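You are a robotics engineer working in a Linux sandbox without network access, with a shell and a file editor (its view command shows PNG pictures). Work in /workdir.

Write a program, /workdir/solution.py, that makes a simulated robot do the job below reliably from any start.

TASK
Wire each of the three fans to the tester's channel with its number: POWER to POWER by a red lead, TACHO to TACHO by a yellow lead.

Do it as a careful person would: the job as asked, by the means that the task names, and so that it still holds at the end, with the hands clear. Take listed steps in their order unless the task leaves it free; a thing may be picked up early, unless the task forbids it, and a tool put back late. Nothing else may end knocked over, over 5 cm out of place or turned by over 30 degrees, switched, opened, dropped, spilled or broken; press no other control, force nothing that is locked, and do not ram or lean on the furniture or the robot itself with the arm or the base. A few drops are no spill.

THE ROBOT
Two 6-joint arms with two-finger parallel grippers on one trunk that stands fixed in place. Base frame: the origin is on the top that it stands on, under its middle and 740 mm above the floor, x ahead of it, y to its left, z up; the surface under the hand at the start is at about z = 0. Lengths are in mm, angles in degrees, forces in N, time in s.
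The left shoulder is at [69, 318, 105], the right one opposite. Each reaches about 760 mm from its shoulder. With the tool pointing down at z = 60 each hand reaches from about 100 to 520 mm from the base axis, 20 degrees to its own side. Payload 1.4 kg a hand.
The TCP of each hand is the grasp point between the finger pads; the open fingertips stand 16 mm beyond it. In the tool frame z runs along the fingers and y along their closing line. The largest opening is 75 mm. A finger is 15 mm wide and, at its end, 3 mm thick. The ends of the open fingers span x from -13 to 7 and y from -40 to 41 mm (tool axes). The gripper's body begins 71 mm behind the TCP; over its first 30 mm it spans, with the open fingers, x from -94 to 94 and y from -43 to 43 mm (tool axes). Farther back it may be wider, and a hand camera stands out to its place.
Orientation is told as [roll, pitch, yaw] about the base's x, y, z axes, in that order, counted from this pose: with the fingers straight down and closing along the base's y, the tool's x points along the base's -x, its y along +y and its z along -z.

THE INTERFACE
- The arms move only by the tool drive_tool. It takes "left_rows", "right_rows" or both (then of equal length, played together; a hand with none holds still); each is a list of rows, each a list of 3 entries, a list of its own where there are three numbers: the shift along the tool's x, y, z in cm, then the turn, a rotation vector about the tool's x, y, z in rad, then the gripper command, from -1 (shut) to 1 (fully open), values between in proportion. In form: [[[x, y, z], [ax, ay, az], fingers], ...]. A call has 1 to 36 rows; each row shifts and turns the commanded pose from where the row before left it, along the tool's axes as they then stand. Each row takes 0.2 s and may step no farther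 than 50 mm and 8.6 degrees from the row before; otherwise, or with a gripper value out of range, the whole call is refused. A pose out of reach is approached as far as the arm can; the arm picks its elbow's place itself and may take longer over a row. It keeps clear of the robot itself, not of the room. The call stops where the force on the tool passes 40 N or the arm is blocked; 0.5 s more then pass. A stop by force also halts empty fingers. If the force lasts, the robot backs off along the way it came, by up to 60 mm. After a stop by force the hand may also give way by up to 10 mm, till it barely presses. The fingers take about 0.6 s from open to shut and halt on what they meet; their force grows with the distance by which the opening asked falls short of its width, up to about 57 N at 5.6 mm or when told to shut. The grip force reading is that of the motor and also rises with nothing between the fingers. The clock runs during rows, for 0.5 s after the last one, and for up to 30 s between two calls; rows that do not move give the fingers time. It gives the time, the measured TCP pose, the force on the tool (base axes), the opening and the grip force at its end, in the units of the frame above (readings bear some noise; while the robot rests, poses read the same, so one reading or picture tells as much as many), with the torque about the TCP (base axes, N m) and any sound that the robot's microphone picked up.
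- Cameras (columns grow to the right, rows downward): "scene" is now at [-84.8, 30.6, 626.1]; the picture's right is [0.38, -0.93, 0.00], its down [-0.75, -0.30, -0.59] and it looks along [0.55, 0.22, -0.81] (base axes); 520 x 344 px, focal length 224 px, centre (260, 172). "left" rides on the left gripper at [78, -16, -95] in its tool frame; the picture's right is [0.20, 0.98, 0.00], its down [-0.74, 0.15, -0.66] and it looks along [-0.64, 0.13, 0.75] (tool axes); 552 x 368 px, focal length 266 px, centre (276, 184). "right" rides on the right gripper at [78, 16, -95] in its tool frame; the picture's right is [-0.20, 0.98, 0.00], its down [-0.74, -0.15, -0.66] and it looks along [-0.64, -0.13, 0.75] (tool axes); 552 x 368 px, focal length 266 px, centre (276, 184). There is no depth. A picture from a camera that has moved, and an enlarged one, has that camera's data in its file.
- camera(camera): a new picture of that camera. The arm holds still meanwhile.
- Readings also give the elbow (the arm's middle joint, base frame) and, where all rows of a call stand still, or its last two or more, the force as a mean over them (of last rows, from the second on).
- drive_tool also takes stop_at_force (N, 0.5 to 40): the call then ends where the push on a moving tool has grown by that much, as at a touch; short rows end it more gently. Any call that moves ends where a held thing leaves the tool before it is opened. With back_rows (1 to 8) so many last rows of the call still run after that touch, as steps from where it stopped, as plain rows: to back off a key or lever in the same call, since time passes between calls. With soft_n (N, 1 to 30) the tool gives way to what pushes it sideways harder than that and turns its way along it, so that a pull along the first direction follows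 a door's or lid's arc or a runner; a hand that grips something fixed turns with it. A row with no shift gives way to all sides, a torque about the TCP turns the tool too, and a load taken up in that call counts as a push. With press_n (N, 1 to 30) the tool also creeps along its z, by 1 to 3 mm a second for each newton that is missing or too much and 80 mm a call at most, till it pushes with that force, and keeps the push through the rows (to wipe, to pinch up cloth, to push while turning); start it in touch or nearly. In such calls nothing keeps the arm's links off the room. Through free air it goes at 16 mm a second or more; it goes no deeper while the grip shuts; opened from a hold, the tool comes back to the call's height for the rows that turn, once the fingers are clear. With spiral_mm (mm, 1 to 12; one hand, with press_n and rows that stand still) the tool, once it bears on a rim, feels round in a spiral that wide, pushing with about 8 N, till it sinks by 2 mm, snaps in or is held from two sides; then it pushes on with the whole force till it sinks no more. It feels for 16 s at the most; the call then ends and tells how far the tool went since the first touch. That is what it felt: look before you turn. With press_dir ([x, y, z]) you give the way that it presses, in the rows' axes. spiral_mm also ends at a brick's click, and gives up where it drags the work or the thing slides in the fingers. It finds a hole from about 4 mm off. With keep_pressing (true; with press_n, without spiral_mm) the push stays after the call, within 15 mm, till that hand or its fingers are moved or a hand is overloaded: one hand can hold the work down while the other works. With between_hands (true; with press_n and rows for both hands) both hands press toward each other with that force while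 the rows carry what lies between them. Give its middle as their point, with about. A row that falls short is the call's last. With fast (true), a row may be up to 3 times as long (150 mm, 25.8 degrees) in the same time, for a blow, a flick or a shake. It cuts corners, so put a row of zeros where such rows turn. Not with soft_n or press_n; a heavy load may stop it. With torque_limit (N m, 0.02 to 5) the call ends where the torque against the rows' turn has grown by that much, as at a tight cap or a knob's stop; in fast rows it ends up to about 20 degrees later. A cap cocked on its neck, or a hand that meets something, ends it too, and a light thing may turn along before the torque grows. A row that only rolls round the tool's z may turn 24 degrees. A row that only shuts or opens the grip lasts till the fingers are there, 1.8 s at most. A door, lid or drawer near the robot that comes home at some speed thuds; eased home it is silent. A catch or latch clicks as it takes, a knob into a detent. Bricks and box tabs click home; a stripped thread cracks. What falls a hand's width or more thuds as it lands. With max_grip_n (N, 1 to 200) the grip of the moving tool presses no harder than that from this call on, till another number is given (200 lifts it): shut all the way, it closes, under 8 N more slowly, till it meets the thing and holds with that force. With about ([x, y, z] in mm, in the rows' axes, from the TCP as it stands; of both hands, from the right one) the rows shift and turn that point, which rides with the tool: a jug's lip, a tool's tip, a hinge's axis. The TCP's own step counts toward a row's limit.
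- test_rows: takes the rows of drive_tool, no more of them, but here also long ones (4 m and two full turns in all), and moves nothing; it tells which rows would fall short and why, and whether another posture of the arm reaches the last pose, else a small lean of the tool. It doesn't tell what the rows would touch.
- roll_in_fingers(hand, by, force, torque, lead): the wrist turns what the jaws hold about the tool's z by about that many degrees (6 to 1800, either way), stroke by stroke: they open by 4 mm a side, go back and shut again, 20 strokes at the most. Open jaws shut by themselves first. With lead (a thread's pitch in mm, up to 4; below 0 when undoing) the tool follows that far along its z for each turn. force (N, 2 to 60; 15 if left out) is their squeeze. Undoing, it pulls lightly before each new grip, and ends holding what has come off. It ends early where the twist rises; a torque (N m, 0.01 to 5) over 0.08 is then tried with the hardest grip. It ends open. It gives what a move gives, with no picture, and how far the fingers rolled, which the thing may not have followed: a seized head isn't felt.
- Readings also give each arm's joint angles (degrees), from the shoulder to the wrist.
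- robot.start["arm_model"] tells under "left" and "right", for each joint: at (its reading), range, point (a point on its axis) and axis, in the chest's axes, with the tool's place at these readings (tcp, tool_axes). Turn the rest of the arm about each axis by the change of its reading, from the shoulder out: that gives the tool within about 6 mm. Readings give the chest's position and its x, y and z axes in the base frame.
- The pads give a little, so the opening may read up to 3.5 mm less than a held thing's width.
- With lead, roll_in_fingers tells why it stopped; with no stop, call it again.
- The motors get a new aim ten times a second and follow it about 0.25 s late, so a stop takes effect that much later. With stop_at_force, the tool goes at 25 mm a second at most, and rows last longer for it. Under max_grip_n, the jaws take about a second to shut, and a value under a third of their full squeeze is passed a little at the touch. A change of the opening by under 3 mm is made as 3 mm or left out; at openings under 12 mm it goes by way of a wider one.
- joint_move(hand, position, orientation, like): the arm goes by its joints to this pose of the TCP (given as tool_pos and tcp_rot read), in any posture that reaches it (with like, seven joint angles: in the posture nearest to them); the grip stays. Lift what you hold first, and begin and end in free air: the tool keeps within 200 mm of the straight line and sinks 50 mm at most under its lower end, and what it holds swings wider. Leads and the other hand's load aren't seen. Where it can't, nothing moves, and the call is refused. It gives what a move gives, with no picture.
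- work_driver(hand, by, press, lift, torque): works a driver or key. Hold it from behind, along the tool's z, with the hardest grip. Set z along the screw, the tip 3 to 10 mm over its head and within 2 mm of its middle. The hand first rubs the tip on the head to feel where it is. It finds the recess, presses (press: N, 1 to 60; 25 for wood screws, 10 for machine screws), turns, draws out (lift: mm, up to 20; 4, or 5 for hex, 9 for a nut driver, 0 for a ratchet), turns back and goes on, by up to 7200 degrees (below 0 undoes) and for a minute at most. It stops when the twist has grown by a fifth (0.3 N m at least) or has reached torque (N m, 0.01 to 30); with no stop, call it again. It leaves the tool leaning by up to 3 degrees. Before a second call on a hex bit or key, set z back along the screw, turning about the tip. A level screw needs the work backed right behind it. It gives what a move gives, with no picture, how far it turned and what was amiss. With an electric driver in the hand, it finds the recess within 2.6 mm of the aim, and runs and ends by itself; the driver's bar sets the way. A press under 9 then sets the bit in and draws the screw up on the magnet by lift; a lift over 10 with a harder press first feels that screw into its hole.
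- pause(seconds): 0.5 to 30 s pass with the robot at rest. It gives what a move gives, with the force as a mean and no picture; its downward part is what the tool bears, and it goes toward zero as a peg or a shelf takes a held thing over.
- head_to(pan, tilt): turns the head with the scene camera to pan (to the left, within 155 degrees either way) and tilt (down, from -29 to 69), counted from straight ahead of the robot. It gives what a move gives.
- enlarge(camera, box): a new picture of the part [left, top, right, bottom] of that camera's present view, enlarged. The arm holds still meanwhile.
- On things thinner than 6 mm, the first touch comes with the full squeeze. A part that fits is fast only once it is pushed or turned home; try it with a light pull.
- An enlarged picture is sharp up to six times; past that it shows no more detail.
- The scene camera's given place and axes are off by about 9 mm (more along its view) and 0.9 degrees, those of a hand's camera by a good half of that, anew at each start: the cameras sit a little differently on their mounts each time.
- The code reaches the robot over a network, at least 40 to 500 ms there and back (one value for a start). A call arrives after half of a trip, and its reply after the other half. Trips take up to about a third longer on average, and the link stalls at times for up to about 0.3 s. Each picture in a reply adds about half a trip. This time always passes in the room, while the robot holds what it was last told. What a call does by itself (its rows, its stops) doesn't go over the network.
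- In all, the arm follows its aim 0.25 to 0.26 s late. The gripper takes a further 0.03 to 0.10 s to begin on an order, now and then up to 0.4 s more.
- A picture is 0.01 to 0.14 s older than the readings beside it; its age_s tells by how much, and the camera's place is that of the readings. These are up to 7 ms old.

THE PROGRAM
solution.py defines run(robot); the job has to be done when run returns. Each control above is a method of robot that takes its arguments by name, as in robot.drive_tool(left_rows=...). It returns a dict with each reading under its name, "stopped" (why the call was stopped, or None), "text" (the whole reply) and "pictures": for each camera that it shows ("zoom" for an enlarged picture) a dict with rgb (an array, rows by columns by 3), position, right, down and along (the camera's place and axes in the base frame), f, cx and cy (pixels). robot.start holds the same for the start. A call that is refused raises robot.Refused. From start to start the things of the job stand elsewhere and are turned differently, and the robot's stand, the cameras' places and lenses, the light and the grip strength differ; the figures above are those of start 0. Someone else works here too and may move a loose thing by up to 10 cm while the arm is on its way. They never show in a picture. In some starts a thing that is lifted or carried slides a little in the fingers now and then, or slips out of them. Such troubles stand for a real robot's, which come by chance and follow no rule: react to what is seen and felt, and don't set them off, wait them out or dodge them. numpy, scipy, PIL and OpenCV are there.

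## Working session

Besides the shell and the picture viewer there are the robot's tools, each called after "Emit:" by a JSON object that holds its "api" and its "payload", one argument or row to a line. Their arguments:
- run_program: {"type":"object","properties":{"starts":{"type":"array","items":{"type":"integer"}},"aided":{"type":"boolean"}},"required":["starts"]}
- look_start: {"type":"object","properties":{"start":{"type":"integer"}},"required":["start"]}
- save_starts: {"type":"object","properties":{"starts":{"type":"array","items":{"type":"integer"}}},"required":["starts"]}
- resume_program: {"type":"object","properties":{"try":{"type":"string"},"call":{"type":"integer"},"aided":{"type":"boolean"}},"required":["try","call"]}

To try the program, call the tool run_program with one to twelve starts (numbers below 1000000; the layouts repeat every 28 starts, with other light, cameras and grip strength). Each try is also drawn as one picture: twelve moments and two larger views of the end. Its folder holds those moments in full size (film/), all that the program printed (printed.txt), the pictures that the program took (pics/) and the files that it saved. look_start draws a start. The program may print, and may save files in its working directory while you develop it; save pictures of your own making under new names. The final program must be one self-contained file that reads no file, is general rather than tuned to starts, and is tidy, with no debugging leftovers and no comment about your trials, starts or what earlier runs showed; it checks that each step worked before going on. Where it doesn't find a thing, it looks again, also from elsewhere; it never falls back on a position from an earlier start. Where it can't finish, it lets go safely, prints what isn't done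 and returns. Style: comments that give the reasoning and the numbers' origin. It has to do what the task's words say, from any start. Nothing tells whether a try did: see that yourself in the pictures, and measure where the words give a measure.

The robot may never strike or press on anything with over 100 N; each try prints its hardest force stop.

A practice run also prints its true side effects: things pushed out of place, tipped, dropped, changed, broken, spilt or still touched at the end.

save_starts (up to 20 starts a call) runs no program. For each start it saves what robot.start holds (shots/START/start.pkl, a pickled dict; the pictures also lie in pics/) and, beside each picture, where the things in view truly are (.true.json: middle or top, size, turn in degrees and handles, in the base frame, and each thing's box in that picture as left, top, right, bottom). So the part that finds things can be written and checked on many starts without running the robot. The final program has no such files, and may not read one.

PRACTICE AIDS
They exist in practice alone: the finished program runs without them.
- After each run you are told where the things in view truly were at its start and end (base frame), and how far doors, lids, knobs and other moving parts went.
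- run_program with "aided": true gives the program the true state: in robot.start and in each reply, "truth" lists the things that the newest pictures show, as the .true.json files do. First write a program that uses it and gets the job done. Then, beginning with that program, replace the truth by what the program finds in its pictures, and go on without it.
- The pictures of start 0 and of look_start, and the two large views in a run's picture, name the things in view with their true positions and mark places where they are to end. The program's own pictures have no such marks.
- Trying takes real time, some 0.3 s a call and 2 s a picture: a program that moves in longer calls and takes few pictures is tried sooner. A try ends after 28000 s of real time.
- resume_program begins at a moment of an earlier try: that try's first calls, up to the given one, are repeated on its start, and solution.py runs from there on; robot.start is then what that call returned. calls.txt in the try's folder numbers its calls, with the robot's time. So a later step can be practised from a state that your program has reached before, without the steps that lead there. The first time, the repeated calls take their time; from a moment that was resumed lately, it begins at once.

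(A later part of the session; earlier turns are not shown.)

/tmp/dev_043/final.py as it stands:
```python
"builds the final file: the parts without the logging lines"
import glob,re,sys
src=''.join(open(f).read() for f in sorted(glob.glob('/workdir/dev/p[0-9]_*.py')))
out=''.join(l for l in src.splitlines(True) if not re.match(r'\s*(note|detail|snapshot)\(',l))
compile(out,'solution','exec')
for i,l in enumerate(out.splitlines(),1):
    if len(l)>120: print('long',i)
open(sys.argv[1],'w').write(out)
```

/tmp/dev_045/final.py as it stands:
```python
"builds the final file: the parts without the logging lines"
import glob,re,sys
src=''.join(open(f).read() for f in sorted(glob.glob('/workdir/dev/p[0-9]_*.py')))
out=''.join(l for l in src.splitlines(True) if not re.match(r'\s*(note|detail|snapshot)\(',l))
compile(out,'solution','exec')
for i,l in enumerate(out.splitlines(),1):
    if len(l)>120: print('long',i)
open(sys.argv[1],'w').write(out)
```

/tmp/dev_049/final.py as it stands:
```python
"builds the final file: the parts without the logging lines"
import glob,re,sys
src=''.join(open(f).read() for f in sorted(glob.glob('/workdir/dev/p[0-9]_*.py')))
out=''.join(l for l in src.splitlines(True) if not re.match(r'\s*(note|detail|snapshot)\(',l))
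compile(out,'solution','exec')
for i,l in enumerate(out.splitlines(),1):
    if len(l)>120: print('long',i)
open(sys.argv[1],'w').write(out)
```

Emit:
{"api": "run_program", "payload": {
  "starts": [114,115,105,79,80,81,82,83,84,88,90,99]
}}

```text
start 114: the program ran to its end; ended at 1400 s after 719 calls; force stops 0; side effects: none; picture: runs/049_start114/film.png
truly, at the start (base frame, mm): red test lead middle [278.0, 516.0, 3.0]; red plug middle [242.0, 419.0, 7.0], turned -87.0 degrees; red plug middle [290.0, 413.0, 7.0], turned -86.0 degrees; red test lead middle [418.0, -211.0, 3.0]; red plug middle [376.0, -117.0, 7.0], turned -75.0 degrees; red plug middle [424.0, -108.0, 7.0], turned -62.0 degrees; red test lead middle [491.0, 561.0, 3.0]; red plug middle [435.0, 474.0, 7.0], turned -99.0 degrees; red plug middle [480.0, 458.0, 7.0], turned -98.0 degrees; yellow test lead middle [235.0, -179.0, 3.0]; yellow plug middle [201.0, -79.0, 7.0], turned -82.0 degrees; yellow plug middle [248.0, -74.0, 7.0], turned -90.0 degrees; yellow test lead middle [327.0, 603.0, 3.0]; yellow plug middle [340.0, 498.0, 7.0], turned -64.0 degrees; yellow plug middle [385.0, 514.0, 7.0], turned -79.0 degrees; yellow test lead middle [597.0, -138.0, 3.0]
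truly, at the end (base frame, mm): red test lead middle [369.0, 242.0, 72.0]; red plug middle [417.0, 221.0, 60.0], turned 150.0 degrees; red plug middle [277.0, 221.0, 60.0], turned 0.0 degrees; red test lead middle [380.0, 91.0, 78.0]; red plug middle [277.0, 121.0, 59.0], turned 0.0 degrees; red plug middle [417.0, 86.0, 60.0], turned 100.0 degrees; red test lead middle [374.0, 354.0, 75.0]; red plug middle [418.0, 356.0, 60.0], turned 151.0 degrees; yellow test lead middle [371.0, 146.0, 75.0]; yellow plug middle [417.0, 169.0, 58.0], turned 29.0 degrees; yellow plug middle [277.0, 169.0, 57.0], turned 180.0 degrees; yellow test lead middle [375.0, 309.0, 74.0]; yellow plug middle [418.0, 304.0, 57.0], turned 149.0 degrees; yellow plug middle [277.0, 269.0, 57.0], turned 1.0 degrees; yellow test lead middle [379.0, 65.0, 87.0]; yellow plug middle [417.0, 34.0, 58.0], turned 16.0 degrees
yellow lead 3: missed the yellow cord
All twelve plugs have snapped home.
seated 12 troubles 1 cpu 57

start 115: the program ran to its end; ended at 1397 s after 705 calls; force stops 0; side effects: none; picture: runs/049_start115/film.png
truly, at the start (base frame, mm): red test lead middle [216.0, 22.0, 3.0]; red plug middle [198.0, -80.0, 7.0], turned -76.0 degrees; red plug middle [246.0, -77.0, 7.0], turned -76.0 degrees; red test lead middle [371.0, -676.0, 3.0]; red plug middle [373.0, -573.0, 7.0], turned -101.0 degrees; red plug middle [420.0, -585.0, 7.0], turned -88.0 degrees; red test lead middle [587.0, -13.0, 3.0]; red plug middle [621.0, -111.0, 7.0], turned -73.0 degrees; yellow test lead middle [237.0, -688.0, 3.0]; yellow plug middle [225.0, -584.0, 7.0], turned -95.0 degrees; yellow plug middle [273.0, -590.0, 7.0], turned -103.0 degrees; yellow test lead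 middle [377.0, -16.0, 3.0]; yellow plug middle [301.0, -89.0, 7.0], turned -117.0 degrees; yellow plug middle [341.0, -115.0, 7.0], turned -133.0 degrees; yellow test lead middle [505.0, -668.0, 3.0]; yellow plug middle [463.0, -571.0, 7.0], turned -78.0 degrees
truly, at the end (base frame, mm): red test lead middle [369.0, -259.0, 71.0]; red plug middle [417.0, -279.0, 60.0], turned 150.0 degrees; red plug middle [277.0, -279.0, 59.0], turned -19.0 degrees; red test lead middle [372.0, -421.0, 74.0]; red plug middle [418.0, -414.0, 59.0], turned 28.0 degrees; red test lead middle [358.0, -186.0, 134.0]; red plug middle [418.0, -144.0, 60.0], turned -120.0 degrees; red plug middle [276.0, -179.0, 60.0], turned -90.0 degrees; yellow test lead middle [371.0, -351.0, 76.0]; yellow plug middle [417.0, -331.0, 57.0], turned 29.0 degrees; yellow test lead middle [354.0, -183.0, 69.0]; yellow plug middle [417.0, -196.0, 57.0], turned 152.0 degrees; yellow plug middle [277.0, -231.0, 57.0], turned 1.0 degrees; yellow test lead middle [374.0, -460.0, 77.0]; yellow plug middle [417.0, -466.0, 57.0], turned 27.0 degrees; yellow plug middle [277.0, -431.0, 57.0], turned -91.0 degrees
All twelve plugs have snapped home.
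seated 12 troubles 0 cpu 62

start 105: the program ran to its end; ended at 1544 s after 805 calls; force stops 1, the hardest at 40 N; side effects: none; picture: runs/049_start105/film.png
truly, at the start (base frame, mm): red test lead middle [195.0, 570.0, 3.0]; red plug middle [135.0, 485.0, 7.0], turned -102.0 degrees; red plug middle [180.0, 468.0, 7.0], turned -101.0 degrees; red test lead middle [276.0, -130.0, 3.0]; red plug middle [274.0, -27.0, 7.0], turned -98.0 degrees; red plug middle [321.0, -37.0, 7.0], turned -85.0 degrees; red test lead middle [438.0, 537.0, 4.0]; red plug middle [434.0, 437.0, 7.0], turned -44.0 degrees; red plug middle [478.0, 440.0, 7.0], turned 50.0 degrees; yellow test lead middle [120.0, -64.0, 3.0]; yellow plug middle [139.0, 40.0, 7.0], turned -112.0 degrees; yellow plug middle [183.0, 20.0, 7.0], turned -119.0 degrees; yellow test lead middle [377.0, 532.0, 4.0]; yellow plug middle [319.0, 445.0, 7.0], turned 166.0 degrees; yellow plug middle [362.0, 426.0, 7.0], turned -144.0 degrees; yellow test lead middle [420.0, -246.0, 3.0]
truly, at the end (base frame, mm): red test lead middle [369.0, 243.0, 71.0]; red plug middle [417.0, 221.0, 60.0], turned 150.0 degrees; red plug middle [277.0, 221.0, 59.0], turned 0.0 degrees; red test lead middle [374.0, 83.0, 75.0]; red plug middle [417.0, 86.0, 59.0], turned 9.0 degrees; red plug middle [277.0, 121.0, 59.0], turned -91.0 degrees; red test lead middle [378.0, 352.0, 78.0]; red plug middle [277.0, 321.0, 59.0], turned 110.0 degrees; red plug middle [418.0, 356.0, 60.0], turned 61.0 degrees; yellow test lead middle [375.0, 129.0, 103.0]; yellow plug middle [277.0, 169.0, 57.0], turned 0.0 degrees; yellow plug middle [417.0, 169.0, 57.0], turned 29.0 degrees; yellow test lead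 middle [372.0, 312.0, 73.0]; yellow plug middle [417.0, 304.0, 57.0], turned 150.0 degrees; yellow plug middle [277.0, 269.0, 57.0], turned 0.0 degrees; yellow test lead middle [373.0, 78.0, 82.0]
red lead 1: the red plug isn't where it was seen
red lead 1: missed the red plug
yellow lead 3: missed the yellow plug
All twelve plugs have snapped home.
seated 12 troubles 3 cpu 68

start 79: the program ran to its end; ended at 1480 s after 671 calls; force stops 0; side effects: none; picture: runs/049_start79/film.png
truly, at the start (base frame, mm): red test lead middle [318.0, 77.0, 3.0]; red plug middle [263.0, -13.0, 7.0], turned 4.0 degrees; red plug middle [310.0, -25.0, 7.0], turned -90.0 degrees; red test lead middle [357.0, -716.0, 3.0]; red plug middle [337.0, -615.0, 7.0], turned -88.0 degrees; red plug middle [385.0, -617.0, 7.0], turned -75.0 degrees; red test lead middle [424.0, 50.0, 3.0]; red plug middle [464.0, -45.0, 7.0], turned -54.0 degrees; red plug middle [503.0, -16.0, 7.0], turned -12.0 degrees; yellow test lead middle [248.0, -704.0, 3.0]; yellow plug middle [225.0, -601.0, 7.0], turned -89.0 degrees; yellow plug middle [273.0, -602.0, 7.0], turned -97.0 degrees; yellow test lead middle [373.0, 105.0, 6.0]; yellow plug middle [351.0, 1.0, 7.0], turned -89.0 degrees; yellow plug middle [398.0, 2.0, 7.0], turned -95.0 degrees; yellow test lead middle [520.0, -668.0, 3.0]
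truly, at the end (base frame, mm): red test lead middle [369.0, -252.0, 79.0]; red plug middle [417.0, -279.0, 60.0], turned 151.0 degrees; red test lead middle [373.0, -419.0, 75.0]; red plug middle [417.0, -414.0, 60.0], turned 30.0 degrees; red test lead middle [369.0, -143.0, 69.0]; red plug middle [418.0, -144.0, 60.0], turned 151.0 degrees; red plug middle [276.0, -179.0, 60.0], turned -89.0 degrees; yellow test lead middle [370.0, -351.0, 72.0]; yellow plug middle [417.0, -331.0, 57.0], turned 30.0 degrees; yellow test lead middle [373.0, -190.0, 75.0]; yellow plug middle [417.0, -196.0, 58.0], turned 152.0 degrees; yellow plug middle [277.0, -231.0, 57.0], turned 1.0 degrees; yellow test lead middle [357.0, -466.0, 83.0]; yellow plug middle [417.0, -466.0, 57.0], turned 25.0 degrees
All twelve plugs have snapped home.
seated 12 troubles 0 cpu 50

start 80: the program ran to its end; ended at 1225 s after 681 calls; force stops 0; side effects: none; picture: runs/049_start80/film.png
truly, at the start (base frame, mm): red test lead middle [217.0, 586.0, 3.0]; red plug middle [199.0, 484.0, 7.0], turned -76.0 degrees; red test lead middle [373.0, -136.0, 3.0]; red plug middle [337.0, -39.0, 7.0], turned -76.0 degrees; red plug middle [385.0, -33.0, 7.0], turned -74.0 degrees; red test lead middle [574.0, 531.0, 3.0]; red plug middle [510.0, 449.0, 7.0], turned -104.0 degrees; yellow test lead middle [220.0, -98.0, 3.0]; yellow plug middle [181.0, 0.0, 7.0], turned -80.0 degrees; yellow plug middle [229.0, 7.0, 7.0], turned -87.0 degrees; yellow test lead middle [419.0, 556.0, 3.0]; yellow plug middle [376.0, 459.0, 7.0], turned -96.0 degrees; yellow plug middle [423.0, 450.0, 7.0], turned -111.0 degrees; yellow test lead middle [590.0, -131.0, 3.0]; yellow plug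 middle [553.0, -32.0, 7.0], turned 97.0 degrees; yellow plug middle [600.0, -26.0, 7.0], turned -89.0 degrees
truly, at the end (base frame, mm): red test lead middle [368.0, 243.0, 70.0]; red plug middle [417.0, 221.0, 60.0], turned 150.0 degrees; red plug middle [277.0, 221.0, 59.0], turned -1.0 degrees; red test lead middle [372.0, 78.0, 74.0]; red plug middle [417.0, 86.0, 60.0], turned 29.0 degrees; red plug middle [278.0, 121.0, 60.0], turned 179.0 degrees; red test lead middle [376.0, 346.0, 77.0]; red plug middle [418.0, 356.0, 60.0], turned 150.0 degrees; red plug middle [276.0, 321.0, 59.0], turned -120.0 degrees; yellow test lead middle [372.0, 150.0, 73.0]; yellow plug middle [417.0, 169.0, 57.0], turned 29.0 degrees; yellow plug middle [277.0, 169.0, 57.0], turned 179.0 degrees; yellow test lead middle [374.0, 309.0, 75.0]; yellow plug middle [417.0, 304.0, 57.0], turned 149.0 degrees; yellow plug middle [277.0, 269.0, 57.0], turned 10.0 degrees; yellow test lead middle [378.0, 39.0, 79.0]
yellow lead 3: missed the yellow plug
All twelve plugs have snapped home.
seated 12 troubles 1 cpu 55

start 81: the program ran to its end; ended at 1576 s after 749 calls; force stops 1, the hardest at 40 N; side effects: none; picture: runs/049_start81/film.png
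truly, at the start (base frame, mm): red test lead middle [174.0, 442.0, 3.0]; red plug middle [224.0, 352.0, 7.0], turned -104.0 degrees; red test lead middle [393.0, -180.0, 3.0]; red plug middle [350.0, -86.0, 7.0], turned -75.0 degrees; red plug middle [397.0, -76.0, 7.0], turned -62.0 degrees; yellow test lead middle [299.0, -125.0, 3.0]; yellow plug middle [265.0, -25.0, 7.0], turned -83.0 degrees; yellow plug middle [313.0, -21.0, 7.0], turned -90.0 degrees; yellow test lead middle [424.0, 559.0, 3.0]; yellow plug middle [374.0, 465.0, 7.0], turned -99.0 degrees; yellow plug middle [420.0, 453.0, 7.0], turned -115.0 degrees; yellow test lead middle [483.0, -129.0, 3.0]; yellow plug middle [482.0, -23.0, 7.0], turned 77.0 degrees; yellow plug middle [529.0, -34.0, 7.0], turned 77.0 degrees; blue run-in bench bin middle [705.0, -225.0, 50.0], turned -88.0 degrees; yellow run-in bench bin middle [705.0, -390.0, 50.0], turned -93.0 degrees
truly, at the end (base frame, mm): red test lead middle [369.0, 242.0, 71.0]; red plug middle [416.0, 221.0, 60.0], turned 151.0 degrees; red plug middle [277.0, 221.0, 59.0], turned 0.0 degrees; red test lead middle [374.0, 80.0, 75.0]; red plug middle [417.0, 86.0, 60.0], turned 30.0 degrees; red plug middle [278.0, 121.0, 60.0], turned 179.0 degrees; red test lead middle [378.0, 350.0, 81.0]; red plug middle [418.0, 356.0, 60.0], turned 152.0 degrees; red plug middle [276.0, 321.0, 60.0], turned -70.0 degrees; yellow test lead middle [371.0, 148.0, 74.0]; yellow plug middle [417.0, 169.0, 58.0], turned 26.0 degrees; yellow plug middle [277.0, 169.0, 57.0], turned -180.0 degrees; yellow test lead middle [376.0, 302.0, 77.0]; yellow plug middle [417.0, 304.0, 57.0], turned 170.0 degrees; yellow plug middle [277.0, 269.0, 57.0], turned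 -90.0 degrees; yellow test lead middle [377.0, 32.0, 80.0]
red lead 1: missed the red cord
red lead 1: the red cord isn't where it was expected
All twelve plugs have snapped home.
seated 12 troubles 2 cpu 64

start 82: the program ran to its end; ended at 1721 s after 913 calls; force stops 0; side effects: none; picture: runs/049_start82/film.png
truly, at the start (base frame, mm): red test lead middle [274.0, 566.0, 3.0]; red plug middle [208.0, 491.0, 7.0], turned -122.0 degrees; red plug middle [247.0, 463.0, 7.0], turned 75.0 degrees; red test lead middle [401.0, -212.0, 3.0]; red plug middle [375.0, -112.0, 7.0], turned -85.0 degrees; red plug middle [423.0, -111.0, 7.0], turned -72.0 degrees; red test lead middle [597.0, 484.0, 3.0]; red plug middle [573.0, 383.0, 7.0], turned -80.0 degrees; red plug middle [621.0, 384.0, 7.0], turned -79.0 degrees; yellow test lead middle [196.0, -170.0, 3.0]; yellow plug middle [193.0, -65.0, 7.0], turned -100.0 degrees; yellow plug middle [240.0, -75.0, 7.0], turned -107.0 degrees; yellow test lead middle [330.0, 570.0, 5.0]; yellow plug middle [303.0, 467.0, 7.0], turned -47.0 degrees; yellow plug middle [349.0, 467.0, 7.0], turned -20.0 degrees; yellow test lead middle [531.0, -162.0, 3.0]
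truly, at the end (base frame, mm): red test lead middle [367.0, 243.0, 72.0]; red plug middle [416.0, 221.0, 60.0], turned 150.0 degrees; red plug middle [276.0, 221.0, 60.0], turned -1.0 degrees; red test lead middle [371.0, 78.0, 75.0]; red plug middle [417.0, 86.0, 60.0], turned 29.0 degrees; red plug middle [278.0, 121.0, 60.0], turned 178.0 degrees; red test lead middle [378.0, 349.0, 83.0]; red plug middle [418.0, 356.0, 60.0], turned 170.0 degrees; red plug middle [276.0, 321.0, 60.0], turned -81.0 degrees; yellow test lead middle [371.0, 146.0, 75.0]; yellow plug middle [417.0, 169.0, 57.0], turned 29.0 degrees; yellow plug middle [277.0, 169.0, 57.0], turned 179.0 degrees; yellow test lead middle [373.0, 310.0, 74.0]; yellow plug middle [417.0, 304.0, 57.0], turned 149.0 degrees; yellow plug middle [277.0, 269.0, 57.0], turned 0.0 degrees; yellow test lead middle [375.0, 51.0, 89.0]
red lead 1: the red cord isn't where it was expected
yellow lead 3: the arm was stopped
All twelve plugs have snapped home.
seated 12 troubles 2 cpu 87

start 83: the program ran to its end; ended at 1546 s after 757 calls; force stops 0; side effects: none; picture: runs/049_start83/film.png
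truly, at the start (base frame, mm): red test lead middle [268.0, 594.0, 3.0]; red plug middle [222.0, 502.0, 7.0], turned -93.0 degrees; red plug middle [269.0, 491.0, 7.0], turned -24.0 degrees; red test lead middle [378.0, -217.0, 3.0]; red plug middle [361.0, -115.0, 7.0], turned -90.0 degrees; red plug middle [409.0, -118.0, 7.0], turned -77.0 degrees; red test lead middle [409.0, 590.0, 3.0]; yellow test lead middle [257.0, -151.0, 3.0]; yellow plug middle [271.0, -46.0, 7.0], turned -110.0 degrees; yellow plug middle [316.0, -64.0, 7.0], turned -117.0 degrees; yellow test lead middle [300.0, 509.0, 8.0]; yellow plug middle [303.0, 404.0, 7.0], turned -70.0 degrees; yellow plug middle [349.0, 417.0, 7.0], turned 89.0 degrees; yellow test lead middle [582.0, -147.0, 3.0]; yellow plug middle [544.0, -49.0, 7.0], turned -80.0 degrees; yellow plug middle [592.0, -42.0, 7.0], turned -88.0 degrees
truly, at the end (base frame, mm): red test lead middle [366.0, 252.0, 82.0]; red plug middle [416.0, 221.0, 60.0], turned 150.0 degrees; red plug middle [276.0, 221.0, 60.0], turned -1.0 degrees; red test lead middle [375.0, 89.0, 78.0]; red plug middle [417.0, 86.0, 60.0], turned 29.0 degrees; red plug middle [277.0, 121.0, 60.0], turned 179.0 degrees; red test lead middle [371.0, 355.0, 71.0]; red plug middle [418.0, 355.0, 60.0], turned 150.0 degrees; yellow test lead middle [370.0, 146.0, 74.0]; yellow plug middle [417.0, 169.0, 57.0], turned 29.0 degrees; yellow plug middle [277.0, 169.0, 57.0], turned 179.0 degrees; yellow test lead middle [378.0, 300.0, 78.0]; yellow plug middle [417.0, 304.0, 58.0], turned 148.0 degrees; yellow plug middle [277.0, 269.0, 57.0], turned 0.0 degrees; yellow test lead middle [339.0, 71.0, 83.0]; yellow plug middle [417.0, 34.0, 58.0], turned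 12.0 degrees
All twelve plugs have snapped home.
seated 12 troubles 0 cpu 61

start 84: the program ran to its end; ended at 1264 s after 668 calls; force stops 0; side effects: none; picture: runs/049_start84/film.png
truly, at the start (base frame, mm): red test lead middle [261.0, 489.0, 3.0]; red plug middle [183.0, 420.0, 7.0], turned -115.0 degrees; red plug middle [223.0, 393.0, 7.0], turned -114.0 degrees; red test lead middle [355.0, -164.0, 3.0]; red plug middle [345.0, -62.0, 7.0], turned -94.0 degrees; red plug middle [393.0, -68.0, 7.0], turned -81.0 degrees; red test lead middle [441.0, 520.0, 4.0]; red plug middle [475.0, 422.0, 7.0], turned -154.0 degrees; red plug middle [517.0, 450.0, 7.0], turned -96.0 degrees; yellow test lead middle [178.0, -107.0, 3.0]; yellow plug middle [184.0, -2.0, 7.0], turned -105.0 degrees; yellow plug middle [230.0, -16.0, 7.0], turned -113.0 degrees; yellow test lead middle [424.0, 562.0, 4.0]; yellow plug middle [364.0, 476.0, 7.0], turned -108.0 degrees; yellow plug middle [412.0, 455.0, 7.0], turned -38.0 degrees; yellow test lead middle [468.0, -138.0, 3.0]
truly, at the end (base frame, mm): red test lead middle [368.0, 242.0, 71.0]; red plug middle [417.0, 221.0, 60.0], turned 150.0 degrees; red plug middle [277.0, 221.0, 59.0], turned 0.0 degrees; red test lead middle [370.0, 79.0, 75.0]; red plug middle [417.0, 86.0, 59.0], turned 29.0 degrees; red plug middle [277.0, 121.0, 59.0], turned 178.0 degrees; red test lead middle [367.0, 355.0, 98.0]; red plug middle [417.0, 356.0, 60.0], turned -28.0 degrees; red plug middle [277.0, 321.0, 59.0], turned 0.0 degrees; yellow test lead middle [371.0, 143.0, 78.0]; yellow plug middle [417.0, 169.0, 57.0], turned 29.0 degrees; yellow plug middle [277.0, 169.0, 57.0], turned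 180.0 degrees; yellow test lead middle [372.0, 312.0, 74.0]; yellow plug middle [418.0, 304.0, 57.0], turned 150.0 degrees; yellow plug middle [277.0, 269.0, 57.0], turned 0.0 degrees; yellow test lead middle [372.0, 63.0, 87.0]
All twelve plugs have snapped home.
seated 12 troubles 0 cpu 50

start 88: the program ran to its end; ended at 1314 s after 657 calls; force stops 0; side effects: none; picture: runs/049_start88/film.png
truly, at the start (base frame, mm): red test lead middle [127.0, 548.0, 3.0]; red plug middle [90.0, 451.0, 7.0], turned -87.0 degrees; red plug middle [138.0, 445.0, 7.0], turned -86.0 degrees; red test lead middle [303.0, -116.0, 3.0]; red plug middle [282.0, -15.0, 7.0], turned -88.0 degrees; red plug middle [330.0, -17.0, 7.0], turned -75.0 degrees; red test lead middle [465.0, 561.0, 3.0]; yellow test lead middle [157.0, -106.0, 3.0]; yellow plug middle [131.0, -4.0, 7.0], turned -87.0 degrees; yellow plug middle [179.0, -3.0, 7.0], turned -95.0 degrees; yellow test lead middle [354.0, 652.0, 3.0]; yellow test lead middle [469.0, -102.0, 3.0]; yellow plug middle [490.0, 2.0, 7.0], turned -113.0 degrees; yellow plug middle [533.0, -18.0, 7.0], turned -120.0 degrees; yellow run-in bench bin middle [655.0, -340.0, 50.0], turned -93.0 degrees; blue run-in bench bin middle [655.0, -175.0, 50.0], turned -88.0 degrees
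truly, at the end (base frame, mm): red test lead middle [317.0, 294.0, 71.0]; red plug middle [367.0, 271.0, 60.0], turned 151.0 degrees; red plug middle [226.0, 271.0, 59.0], turned 19.0 degrees; red test lead middle [320.0, 127.0, 73.0]; red plug middle [367.0, 136.0, 59.0], turned 28.0 degrees; red plug middle [227.0, 171.0, 59.0], turned 179.0 degrees; red test lead middle [320.0, 407.0, 66.0]; red plug middle [368.0, 406.0, 60.0], turned 151.0 degrees; yellow test lead middle [321.0, 200.0, 72.0]; yellow plug middle [367.0, 219.0, 57.0], turned 29.0 degrees; yellow plug middle [227.0, 219.0, 57.0], turned -172.0 degrees; yellow test lead middle [326.0, 350.0, 77.0]; yellow plug middle [367.0, 354.0, 57.0], turned 150.0 degrees; yellow plug middle [227.0, 319.0, 57.0], turned -39.0 degrees; yellow test lead middle [306.0, 88.0, 88.0]; yellow plug middle [227.0, 119.0, 57.0], turned 179.0 degrees
All twelve plugs have snapped home.
seated 12 troubles 0 cpu 49

start 90: the program ran to its end; ended at 1545 s after 749 calls; force stops 0; side effects: none; picture: runs/049_start90/film.png
truly, at the start (base frame, mm): red test lead middle [208.0, 9.0, 3.0]; red plug middle [192.0, -93.0, 7.0], turned -75.0 degrees; red plug middle [240.0, -89.0, 7.0], turned -75.0 degrees; red test lead middle [437.0, -706.0, 3.0]; red plug middle [377.0, -622.0, 7.0], turned -64.0 degrees; red plug middle [421.0, -604.0, 7.0], turned -51.0 degrees; red test lead middle [593.0, 35.0, 3.0]; red plug middle [527.0, -45.0, 7.0], turned -106.0 degrees; red plug middle [570.0, -66.0, 7.0], turned -105.0 degrees; yellow test lead middle [195.0, -705.0, 3.0]; yellow plug middle [181.0, -600.0, 7.0], turned -94.0 degrees; yellow plug middle [229.0, -605.0, 7.0], turned -101.0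 degrees; yellow test lead middle [381.0, 85.0, 3.0]; yellow plug middle [377.0, -21.0, 7.0], turned -74.0 degrees; yellow plug middle [424.0, -12.0, 7.0], turned -89.0 degrees; yellow test lead middle [579.0, -625.0, 3.0]
truly, at the end (base frame, mm): red test lead middle [369.0, -259.0, 71.0]; red plug middle [416.0, -279.0, 60.0], turned 151.0 degrees; red test lead middle [374.0, -420.0, 74.0]; red plug middle [418.0, -414.0, 60.0], turned 30.0 degrees; red test lead middle [380.0, -168.0, 85.0]; red plug middle [416.0, -144.0, 60.0], turned 151.0 degrees; red plug middle [276.0, -179.0, 60.0], turned -89.0 degrees; yellow test lead middle [371.0, -353.0, 74.0]; yellow plug middle [417.0, -331.0, 57.0], turned 29.0 degrees; yellow test lead middle [374.0, -191.0, 74.0]; yellow plug middle [417.0, -196.0, 57.0], turned 150.0 degrees; yellow plug middle [277.0, -231.0, 57.0], turned 1.0 degrees; yellow test lead middle [377.0, -471.0, 78.0]; yellow plug middle [417.0, -466.0, 57.0], turned -152.0 degrees
All twelve plugs have snapped home.
seated 12 troubles 0 cpu 57

start 99: the program ran to its end; ended at 1410 s after 729 calls; force stops 0; side effects: none; picture: runs/049_start99/film.png
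truly, at the start (base frame, mm): red test lead middle [100.0, -53.0, 3.0]; red plug middle [107.0, -156.0, 7.0], turned -62.0 degrees; red plug middle [153.0, -141.0, 7.0], turned -62.0 degrees; red test lead middle [554.0, -413.0, 3.0]; red plug middle [485.0, -336.0, 7.0], turned -58.0 degrees; red plug middle [527.0, -313.0, 7.0], turned -45.0 degrees; red test lead middle [238.0, 197.0, 3.0]; red plug middle [316.0, 130.0, 7.0], turned -17.0 degrees; red plug middle [338.0, 173.0, 7.0], turned -16.0 degrees; yellow test lead middle [549.0, -527.0, 3.0]; yellow plug middle [453.0, -483.0, 7.0], turned -36.0 degrees; yellow plug middle [482.0, -445.0, 7.0], turned -44.0 degrees; yellow test lead middle [101.0, 75.0, 3.0]; yellow plug middle [150.0, -19.0, 7.0], turned -44.0 degrees; yellow plug middle [186.0, 12.0, 7.0], turned -59.0 degrees; yellow test lead middle [644.0, -383.0, 3.0]
truly, at the end (base frame, mm): red test lead middle [376.0, -133.0, 68.0]; red plug middle [322.0, -214.0, 60.0], turned 135.0 degrees; red plug middle [421.0, -114.0, 60.0], turned -165.0 degrees; red test lead middle [491.0, -248.0, 74.0]; red plug middle [516.0, -210.0, 60.0], turned 65.0 degrees; red plug middle [394.0, -284.0, 60.0], turned -136.0 degrees; red test lead middle [284.0, -52.0, 64.0]; red plug middle [327.0, -19.0, 60.0], turned -164.0 degrees; red plug middle [251.0, -144.0, 60.0], turned 43.0 degrees; yellow test lead middle [439.0, -199.0, 71.0]; yellow plug middle [458.0, -151.0, 57.0], turned 74.0 degrees; yellow plug middle [359.0, -250.0, 57.0], turned -136.0 degrees; yellow test lead middle [324.0, -81.0, 78.0]; yellow plug middle [289.0, -179.0, 57.0], turned 133.0 degrees; yellow plug middle [363.0, -56.0, 57.0], turned -163.0 degrees; yellow test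 lead middle [533.0, -272.0, 96.0]
red lead 1: lost sight of the red plug in the fingers
All twelve plugs have snapped home.
seated 12 troubles 1 cpu 56
```

```bash
cd /workdir/dev; ls; python3 final.py ../solution.py; python3 names.py ../solution.py; wc ../solution.py
```

```text
e20.py
e21.py
e22.py
e23.py
e30.py
e31.py
e_res.py
ed.py
final.py
kin.py
lib.py
mk.sh
mkres.py
names.py
old
p0_head.py
p1_vision.py
p2_arm.py
p3_look.py
p4_skills.py
p5_job.py
snaps.py
spy.py
stations.pkl
t_kin.py
undefined set()
unused ['run']
  2060  13806 103797 ../solution.py
```

```bash
cd /workdir; sed -n 1,420p solution.py
```

```text
"""Wires three fans to a run-in tester: POWER to POWER by a red lead, TACHO to TACHO by a yellow one.

Lead by lead, from the middle channel outward, so that no wired cord lies across a later jack:
  1. Find the lead with the hand's camera, and pick one plug up by the rear of its body.
  2. Lift the whole lead, so that its other end comes down on open mat.
  3. A plug picked off the mat lies across the fingers: swing it in line with them against the tester's wall.
  4. Push it into the fan's jack till it snaps. Then the same with the other end and the tester's jack.
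At the end the plugs are inspected from the side, and one that stands proud is pulled and plugged anew.

The arms' readings are millimetres and degrees off, while a pin has to meet its hole within a millimetre or two.
So all fine moves are steered by the hand's camera: it gets its own place from the coloured discs round the jacks,
and the place of the held plug from that plug's outline.

Lengths are in mm, angles in degrees, forces in N. Planners compare their options by costs, whose weights only rank
them: a few points for each millimetre of missing clearance, or degree of missing joint travel.
"""
import collections
import contextlib
import functools
import itertools
import re

import cv2
import numpy as np
from scipy.spatial.transform import Rotation

X, Y, Z = np.eye(3)


# ---------------------------------------------------------------------------------------------------------------------
# The equipment (dimensions measured in pictures of it)
# ---------------------------------------------------------------------------------------------------------------------

# The tester and the fans' stand are screwed down as one "station". Its frame, in which all is planned: the origin is on
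# the mat under the middle of the tester's jacks, x points to the fans, y to the left. Both rows are numbered 1 to 3
# from the left, with POWER left of TACHO; each jack faces up, in a disc of its lead's colour.
PANEL_Z, PLATE_Z = 45.0, 5.0
DISC_RADIUS = 12.55
JACKS = {(row, channel, colour): np.array([x, (2 - channel) * pitch + offset, PANEL_Z])
         for row, x, pitch in (("tester", 0.0, 100.0), ("fan", 140.0, 135.0))
         for channel in (1, 2, 3)
         for colour, offset in (("red", 26.0), ("yellow", -26.0))}
# Boxes, by two corners: the tester, the stand's plate, the row of fans, and the three blocks with the fans' jacks.
STATION_BOXES = np.array([[[-43, -155, 0], [27, 155, PANEL_Z]], [[97, -206, 0], [282, 206, PLATE_Z]],
                          [[222, -200, 0], [282, 200, 140]]]
                         + [[[103, y - 50, 0], [164, y + 50, PANEL_Z]] for y in (-135, 0, 135)], float)
# The back of the bench and its far right corner, where bins and other things stand: kept clear of, and not searched.
BENCH_BOXES = np.array([[[545, -900, 0], [700, 900, 300]], [[345, -700, 0], [545, -345, 80]]], float)

# A plug is a rounded square body with a pin in front and a black, tapered strain relief behind. Its frame has the
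# origin where the pin leaves the body, and z along the pin.
BODY_LENGTH, BODY_WIDTH, BODY_ROUNDING = 28.0, 14.0, 3.1
MIDDLE = -Z * BODY_LENGTH / 2
RELIEF_LENGTH, RELIEF_RADII = 10.0, (4.4, 2.6)
CORD_RADIUS = 2.2
PIN = {"red": 10.0, "yellow": 14.0}

# In the tool frame. The fingers taper to a point, which lies a little to the camera's side of the tool's axis.
FINGERTIP = np.array([4.0, 0.0, 15.5])


def name_of(jack):
    row, channel, colour = jack
    return f"{'POWER' if colour == 'red' else 'TACHO'} of {'fan' if row == 'fan' else 'channel'} {channel}"


# ---------------------------------------------------------------------------------------------------------------------
# Geometry
# ---------------------------------------------------------------------------------------------------------------------

def unit(v):
    v = np.asarray(v, float)
    return v / np.linalg.norm(v, axis=-1, keepdims=True)


def turn(vector):
    """The matrix of a rotation vector."""
    return cv2.Rodrigues(np.radians(np.asarray(vector, float)))[0]


def turn_of(matrix):
    return np.degrees(Rotation.from_matrix(matrix).as_rotvec())


def heading(v):
    return float(np.degrees(np.arctan2(v[1], v[0])))


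def wrap(angle):
    return (angle + 180) % 360 - 180


class Pose:
    """A place p with axes R. Called with points of its own frame, it gives them in the outer one."""

    def __init__(self, p, R):
        self.p, self.R = np.array(p, float), R

    def __matmul__(self, other):
        return Pose(self.p + self.R @ other.p, self.R @ other.R)

    def __call__(self, points):
        return np.asarray(points, float) @ self.R.T + self.p

    def inverse(self):
        return Pose(-self.R.T @ self.p, self.R.T)

    def shifted(self, shift):
        return Pose(self.p + shift, self.R)

    def nudged(self, d):
        """Shifted by d[:3] and turned by d[3:], both in the outer frame; offset_to gives such a d."""
        return Pose(self.p + d[:3], turn(d[3:]) @ self.R)

    def offset_to(self, other):
        return np.r_[other.p - self.p, turn_of(other.R @ self.R.T)]


# ---------------------------------------------------------------------------------------------------------------------
# Pictures
# ---------------------------------------------------------------------------------------------------------------------

class View:
    """A picture with its camera's pose, and its colours sorted."""

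    def __init__(self, picture, pose):
        self.rgb = picture["rgb"].astype(np.float32)
        self.f = picture["f"]
        self.centre = np.array([picture["cx"], picture["cy"]]) - 0.5  # counted from the middle of the first pixel
        self.size = np.array(self.rgb.shape[1::-1])
        self.pose = pose
        r, g, b = cv2.split(cv2.GaussianBlur(self.rgb, (0, 0), 0.7))
        # Each tint is zero for any grey, and about zero or less for the other two colours. Its threshold grows with the
        # brightness, so that light and shade don't matter; the constant part is a floor above the cameras' grain.
        self.tint = {"red": r - 1.4 * g + 0.4 * b,
                     "yellow": 0.25 * r + 0.75 * g - b - 0.6 * np.maximum(g - r, 0),
                     "green": g - 0.7 * r - 0.3 * b}
        self.mask = {"red": (self.tint["red"] > 0.22 * r + 5) & (g - b < 0.35 * (r - g)),
                     "yellow": (self.tint["yellow"] > 0.3 * g + 6) & (r > 0.92 * g) & (r < 1.6 * g),
                     "green": self.tint["green"] > 0.12 * g + 2}
        self.light = (r + g + b) / 3
        # The green mat is the yardstick for the exposure: a relief or a finger is under half as bright.
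        self.mat_light = np.median(self.light[self.mask["green"]]) if self.mask["green"].mean() > 0.02 else 80.0
        self.mask["dark"] = np.clip(2.2 - 2.6 * self.light / self.mat_light, 0, 1) * ~self.mask["green"]
        self.hidden = np.zeros(self.light.shape, bool)  # where an edge may be that of something in front

    def project(self, points, pose=None):
        pose = pose or self.pose
        q = (np.asarray(points, float) - pose.p) @ pose.R
        return self.centre + self.f * q[..., :2] / np.maximum(q[..., 2:], 1.0)

    def rays(self, uv, pose=None):
        uv = np.asarray(uv, float)
        d = np.concatenate([(uv - self.centre) / self.f, np.ones(uv.shape[:-1] + (1,))], -1)
        return d @ (pose or self.pose).R.T

    def on_plane(self, uv, z, pose=None):
        pose = pose or self.pose
        d = self.rays(uv, pose)
        return pose.p + d * ((z - pose.p[2]) / np.minimum(d[..., 2:], -1e-3))

    def inside(self, uv, margin=0):
        return np.all((uv >= margin) & (uv <= self.size - 1 - margin), -1)

    def scale(self, point):
        """Pixels to a millimetre at that point."""
        return self.f / max((np.asarray(point) - self.pose.p) @ self.pose.R[:, 2], 1.0)


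def picture_pose(picture):
    axes = np.array([picture["right"], picture["down"], picture["along"]], float).T
    return Pose(picture["position"], Rotation.from_matrix(axes).as_matrix())


def sample(image, uv):
    uv = np.asarray(uv, np.float32)
    grid = uv.reshape(-1, uv.shape[-2], 2) if uv.ndim > 1 else uv.reshape(1, 1, 2)
    out = cv2.remap(image.astype(np.float32), grid, None, cv2.INTER_LINEAR)
    return out.reshape(uv.shape[:-1] + image.shape[2:])


def silhouette(view, points, margin):
    """The mask of the points' convex hull, grown by so many pixels."""
    mask = np.zeros(view.light.shape, np.uint8)
    cv2.fillConvexPoly(mask, cv2.convexHull(view.project(points).round().astype(np.int32)), 1)
    return cv2.distanceTransform(1 - mask, cv2.DIST_L2, 3) <= margin


def falling_edges(image, inner, outer):
    """Where the image drops most steeply on each line from inner to outer, and whether that is a real edge.

    The centre of the drop's upper half gives the place to a fraction of a pixel, however sharp the camera is.
    """
    steps = np.linspace(0, 1, 41)
    profile = sample(image, inner[:, None] + (outer - inner)[:, None] * steps[:, None])
    drop = np.maximum(profile[:, :-2] - profile[:, 2:], 0)
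    peak = np.argmax(drop, 1)
    rows, index = np.arange(len(peak)), np.arange(drop.shape[1])
    weight = np.maximum(drop - 0.5 * drop[rows, peak][:, None], 0)
    gaps = np.cumsum(weight == 0, 1)
    weight = weight * (gaps == gaps[rows, peak][:, None])
    at = ((weight * index).sum(1) / (weight.sum(1) + 1e-9) + 1) / 40
    return inner + (outer - inner) * at[:, None], (drop[rows, peak] > 0) & (at > 0.08) & (at < 0.92)


def improve(misfit, d, sigma, noise, tolerance):
    """One Gauss-Newton step for the parameters d, expected within sigma of zero. Misfits past tolerance count less."""
    r = misfit(d)
    jacobian = np.array([misfit(d + 0.01 * e) - r for e in np.eye(len(d))]).T / 0.01
    weighted = jacobian.T / (noise ** 2 * (1 + (r / tolerance) ** 2))
    return d - np.linalg.solve(weighted @ jacobian + np.diag(sigma ** -2.0), weighted @ r + d / sigma ** 2)


# ---------------------------------------------------------------------------------------------------------------------
# Finding the station, and a camera's place, by the jacks' discs
# ---------------------------------------------------------------------------------------------------------------------

SPOKES = np.array([turn(Z * a)[:, 0] for a in np.arange(0, 360, 7.5)])
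SEATED_PLUG = np.vstack([SPOKES * 9 + Z * z for z in (0, BODY_LENGTH + 2)])  # its body's room, however it is turned
ENOUGH_DISCS = 4.5  # a pattern that is off by one channel still matches four of them
ENOUGH_RIM = 60  # a disc gives 48 rim points at most, and it takes two discs to tell the camera's turn


def plane_grid(low, high, z, step):
    xs, ys = np.arange(low[0], high[0], step), np.arange(low[1], high[1], step)
    return np.stack(np.broadcast_arrays(xs[:, None], ys[None], z), -1)


def disc_scores(view, grid, step):
    """For each colour, how much each grid point looks like a disc (0 to 1): colour within, no colour or mat around."""
    uv = view.project(grid)
    n = int(20 / step)
    radius = np.hypot(*np.mgrid[-n:n + 1, -n:n + 1]) * step
    disc, ring = radius < DISC_RADIUS - 1, (radius > DISC_RADIUS + 2) & (radius < DISC_RADIUS + 7)

    def mean(colour, shape):
        return cv2.filter2D(sample(view.mask[colour], uv), -1, (shape / shape.sum()).astype(np.float32))

    mat = mean("green", ring)
    return {colour: np.maximum(mean(colour, disc) - mean(colour, ring) - mat, 0) for colour in PIN}


def find_station(view):
    """Slide and turn the pattern of the twelve discs over all that the arms reach. Returns its pose, or None."""
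    step, low = 3.0, np.array([-150.0, -750.0])
    scores = disc_scores(view, plane_grid(low, (800, 750), PANEL_Z, step), step)
    best = (ENOUGH_DISCS, None)
    for yaw in np.arange(-90, 90.1, 1.5):
        axes = turn(Z * yaw)
        total = sum(np.roll(scores[colour], -np.round((axes @ jack)[:2] / step).astype(int), (0, 1))
                    for (_, _, colour), jack in JACKS.items())
        if total.max() > best[0]:
            origin = low + step * np.array(np.unravel_index(total.argmax(), total.shape))
            best = (total.max(), Pose(np.r_[origin, 0], axes))
    return best[1]


def disc_middles(view, search):
    """Pairs of a jack and the pixel where its disc is, if that is within search mm of where it is expected."""
    step, n = 2.0, int(search / 2)
    grid = plane_grid((-80, -240), (220, 240), PANEL_Z, step)
    scores = disc_scores(view, grid, step)
    pairs = []
    for (_, _, colour), jack in JACKS.items():
        i, j = np.round((jack - grid[0, 0])[:2] / step).astype(int)
        window = np.s_[i - n:i + n + 1, j - n:j + n + 1]
        score = scores[colour][window]
        if score.max() > 0.55:
            pairs.append((jack, view.project(grid[window][score > 0.95 * score.max()].mean(0))))
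    return pairs


def disc_edges(view, reach, seated):
    """Points on the discs' rims, sought within reach mm of where they are expected, and the centre of each."""
    edges, centres = [np.zeros((0, 2))], [np.zeros((0, 3))]
    for jack, place in JACKS.items():
        colour, pixel = jack[2], 1 / view.scale(place)
        if not view.inside(view.project(place), -DISC_RADIUS / pixel) or pixel > 4 or pixel < 0.02:
            continue
        span = min(reach + 3 * pixel, 8.0)
        inner, outer = (view.project(place + SPOKES * (DISC_RADIUS + d)) for d in (-span, span))
        uv, found = falling_edges(view.tint[colour], inner, outer)
        # A true rim has the colour inside and the white panel outside; a plug, cord or finger in front doesn't.
        skip = unit(outer - inner) * (2.5 + 0.3 / pixel)
        within, beyond = (sample(view.tint[colour], uv + s) for s in (-skip, skip))
        bright_in, bright_out = (sample(view.light, uv + s) for s in (-skip, skip))
        found &= view.inside(uv + skip) & view.inside(uv - skip) & (within > 0.15 * bright_in + 5)
        found &= (np.abs(beyond) < 0.35 * within) & (bright_out > 0.95 * bright_in)
        if jack in seated:  # in a flat view, though, the sides of the disc's own plug look like its rim
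            found &= sample(silhouette(view, place + SEATED_PLUG, 1.5), uv) < 0.5
        if found.sum() >= 10:
            edges.append(uv[found])
            centres.append(np.tile(place, (found.sum(), 1)))
    return np.vstack(edges), np.vstack(centres)


def locate_camera(view, search, seated):
    """Correct view.pose by the discs: roughly by their middles, then by their rims. Returns how many rim points fit."""
    guess, sigma = view.pose, np.array([8.0] * 3 + [2.0] * 3)  # about what the arm's readings are off by
    beginnings = [np.zeros(6)]
    pairs = disc_middles(view, search)
    if pairs:
        jacks, middles = (np.array(a) for a in zip(*pairs))
        d = np.zeros(6)
        for tolerance in (30, 10, 5, 3, 3):
            d = improve(lambda d: (view.on_plane(middles, PANEL_Z, guess.nudged(d)) - jacks)[:, :2].ravel(),
                        d, sigma, 2.0, tolerance)
        beginnings.append(d)
    best = (0, guess)
    for d in beginnings:
        for reach in (6.0, 4.0, 2.0, 1.0):
            view.pose = guess.nudged(d)
            uv, centres = disc_edges(view, reach, seated)
            if len(uv) == 0:
                break

            def radius(d, aside=0.0):
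                return np.linalg.norm(view.on_plane(uv + aside, PANEL_Z, guess.nudged(d)) - centres, axis=1)

            pixel = 5 * np.hypot(*(radius(d, step) - radius(d, -step) for step in np.eye(2) / 10))  # across the rim

            def misfit(d):
                # The white around a disc bleeds in by about 0.4 pixels; that is also a rim point's scatter.
                return (radius(d) - DISC_RADIUS + 0.4 * pixel) / (0.05 + 0.4 * pixel)

            for tolerance in (8, 4, 2, 1.5):
                d = improve(misfit, d, sigma, 3.0, tolerance * reach)
        else:
            best = max(best, (int((np.abs(misfit(d)) < 2.5).sum()), guess.nudged(d)), key=lambda c: c[0])
    view.pose = best[1]
    return best[0]


def finger_shapes(opening):
    """The corners of the two fingers, in the tool frame."""
    corners = np.array([[4, 0, 15.5], [4, 3.5, 15.5], [7, 0, 0], [7, 0, -40], [7, 13.5, -40], [-11, 3.5, 9],
                        [-40, 13.5, -40]])
    return [(corners + Y * opening / 2) * [1, side, 1] for side in (-1, 1)]


def mount_error(view, opening):
    """The shift of the camera on its mount that puts both fingertips where they are seen; None if they aren't clear.

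    view.pose is in the tool frame.
    """
    px = view.scale(FINGERTIP)
    colour = cv2.GaussianBlur(view.rgb, (0, 0), 0.3 * px)
    grey = np.ptp(colour, axis=2) < 0.25 * colour.max(2) + 5
    dark = view.light < 0.5 * view.mat_light + 45
    kernel = cv2.getStructuringElement(cv2.MORPH_ELLIPSE, (int(1.6 * px) | 1,) * 2)  # half a fingertip's thickness
    _, labels = cv2.connectedComponents(cv2.morphologyEx((grey & dark).astype(np.uint8), cv2.MORPH_OPEN, kernel))
    tips = FINGERTIP + np.outer([-1, 1], Y) * (opening / 2 + 1.5)
    seen = []
    for tip, finger in zip(tips, finger_shapes(opening)):
        # The finger is the dark patch that covers most of its place; its tip is that patch's farthest millimetre.
        label = np.bincount(labels[silhouette(view, finger, 0)], minlength=2)[1:].argmax() + 1
        points = np.argwhere(labels == label)[:, ::-1]
        points = points[np.linalg.norm(points - view.project(tip), axis=1) < 30 * px]
        if len(points) == 0:
            return None
        ahead = points @ unit(view.project(tip) - view.project(tip - [11, 0, 55]))  # along the finger
        seen.append(points[ahead > ahead.max() - 1.0 * px].mean(0))

    def misfit(d):
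        return (view.project(tips - d) - seen).ravel() / px

    d = np.zeros(3)
    for _ in range(4):
        d = improve(misfit, d, np.full(3, 10.0), 0.3, 100)
    return d if np.abs(misfit(d)).max() < 1.6 else None  # what a camera turned by two degrees would leave


# ---------------------------------------------------------------------------------------------------------------------
# Finding plugs: spotted by a pattern of colours, then measured by fitting the body's shape to their outline.
# A fit's quality is the share of the outline that lies on the model: near 1 in a clear view, under half if it is wrong.
# ---------------------------------------------------------------------------------------------------------------------

def plug_shapes():
    """Points whose convex hulls are the body and the relief."""
    ball = unit(np.array([p for p in np.mgrid[-4:5, -4:5, -4:5].reshape(3, -1).T if np.abs(p).max() == 4]) + 1e-6)
    half = np.array([BODY_WIDTH, BODY_WIDTH, BODY_LENGTH]) / 2
    body = np.vstack([sign * (half - BODY_ROUNDING + BODY_ROUNDING * ball[(ball >= 0).all(1)])
                      for sign in np.mgrid[-1:2:2, -1:2:2, -1:2:2].reshape(3, -1).T]) - Z * half[2]
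    relief = np.vstack([SPOKES * radius - Z * (BODY_LENGTH + depth)
                        for radius, depth in zip(RELIEF_RADII, (0, RELIEF_LENGTH))])
    return body, relief


def patch(along, across):
    """Points in a plug's middle plane."""
    return np.array([[0, b, a] for a in along for b in across], float)


BODY_SHAPE, RELIEF_SHAPE = plug_shapes()
# Mask (None: the plug's own colour), weight and place. A clearly seen plug scores up to 1.6, a mere patch of colour 1.
PLUG_PATTERN = ((None, 1.0, patch((-25, -20, -14, -8, -3), (-4, 0, 4))),  # the body
                (None, -0.4, patch((-33.5, -35), (-1, 1))),  # no colour on the relief,
                ("dark", 0.4, patch((-32, -34, -36), (-2, 0, 2))),  # which is black
                (None, 0.2, patch((-41, -43, -45), (0,))),  # the cord
                (None, -0.4, patch((7, 10, 13), (-3, 0, 3))),  # no colour on the pin,
                (None, -0.6, patch((-22, -14, -6), (-15, 15))))  # nor beside the body


def lying(middle, direction, slope=0.0, roll=0.0):
    """The pose of a plug whose pin points in that direction, sloping down by so much."""
    axes = turn(Z * direction) @ turn(Y * slope) @ np.array([Z, -Y, X]).T @ turn(Z * roll)
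    return Pose(middle - axes @ MIDDLE, axes)


def pitch_of(hold):
    """The angle of a held plug in the fingers: 0 if the pin points along them, 90 if to the camera's side."""
    return np.degrees(np.arctan2(hold.R[0, 2], hold.R[2, 2]))


def support(point):
    """Height of the surface under a point."""
    under = np.all((STATION_BOXES[:, 0, :2] < point[:2]) & (point[:2] < STATION_BOXES[:, 1, :2]), 1)
    return STATION_BOXES[under, 1, 2].max(initial=0.0)
```

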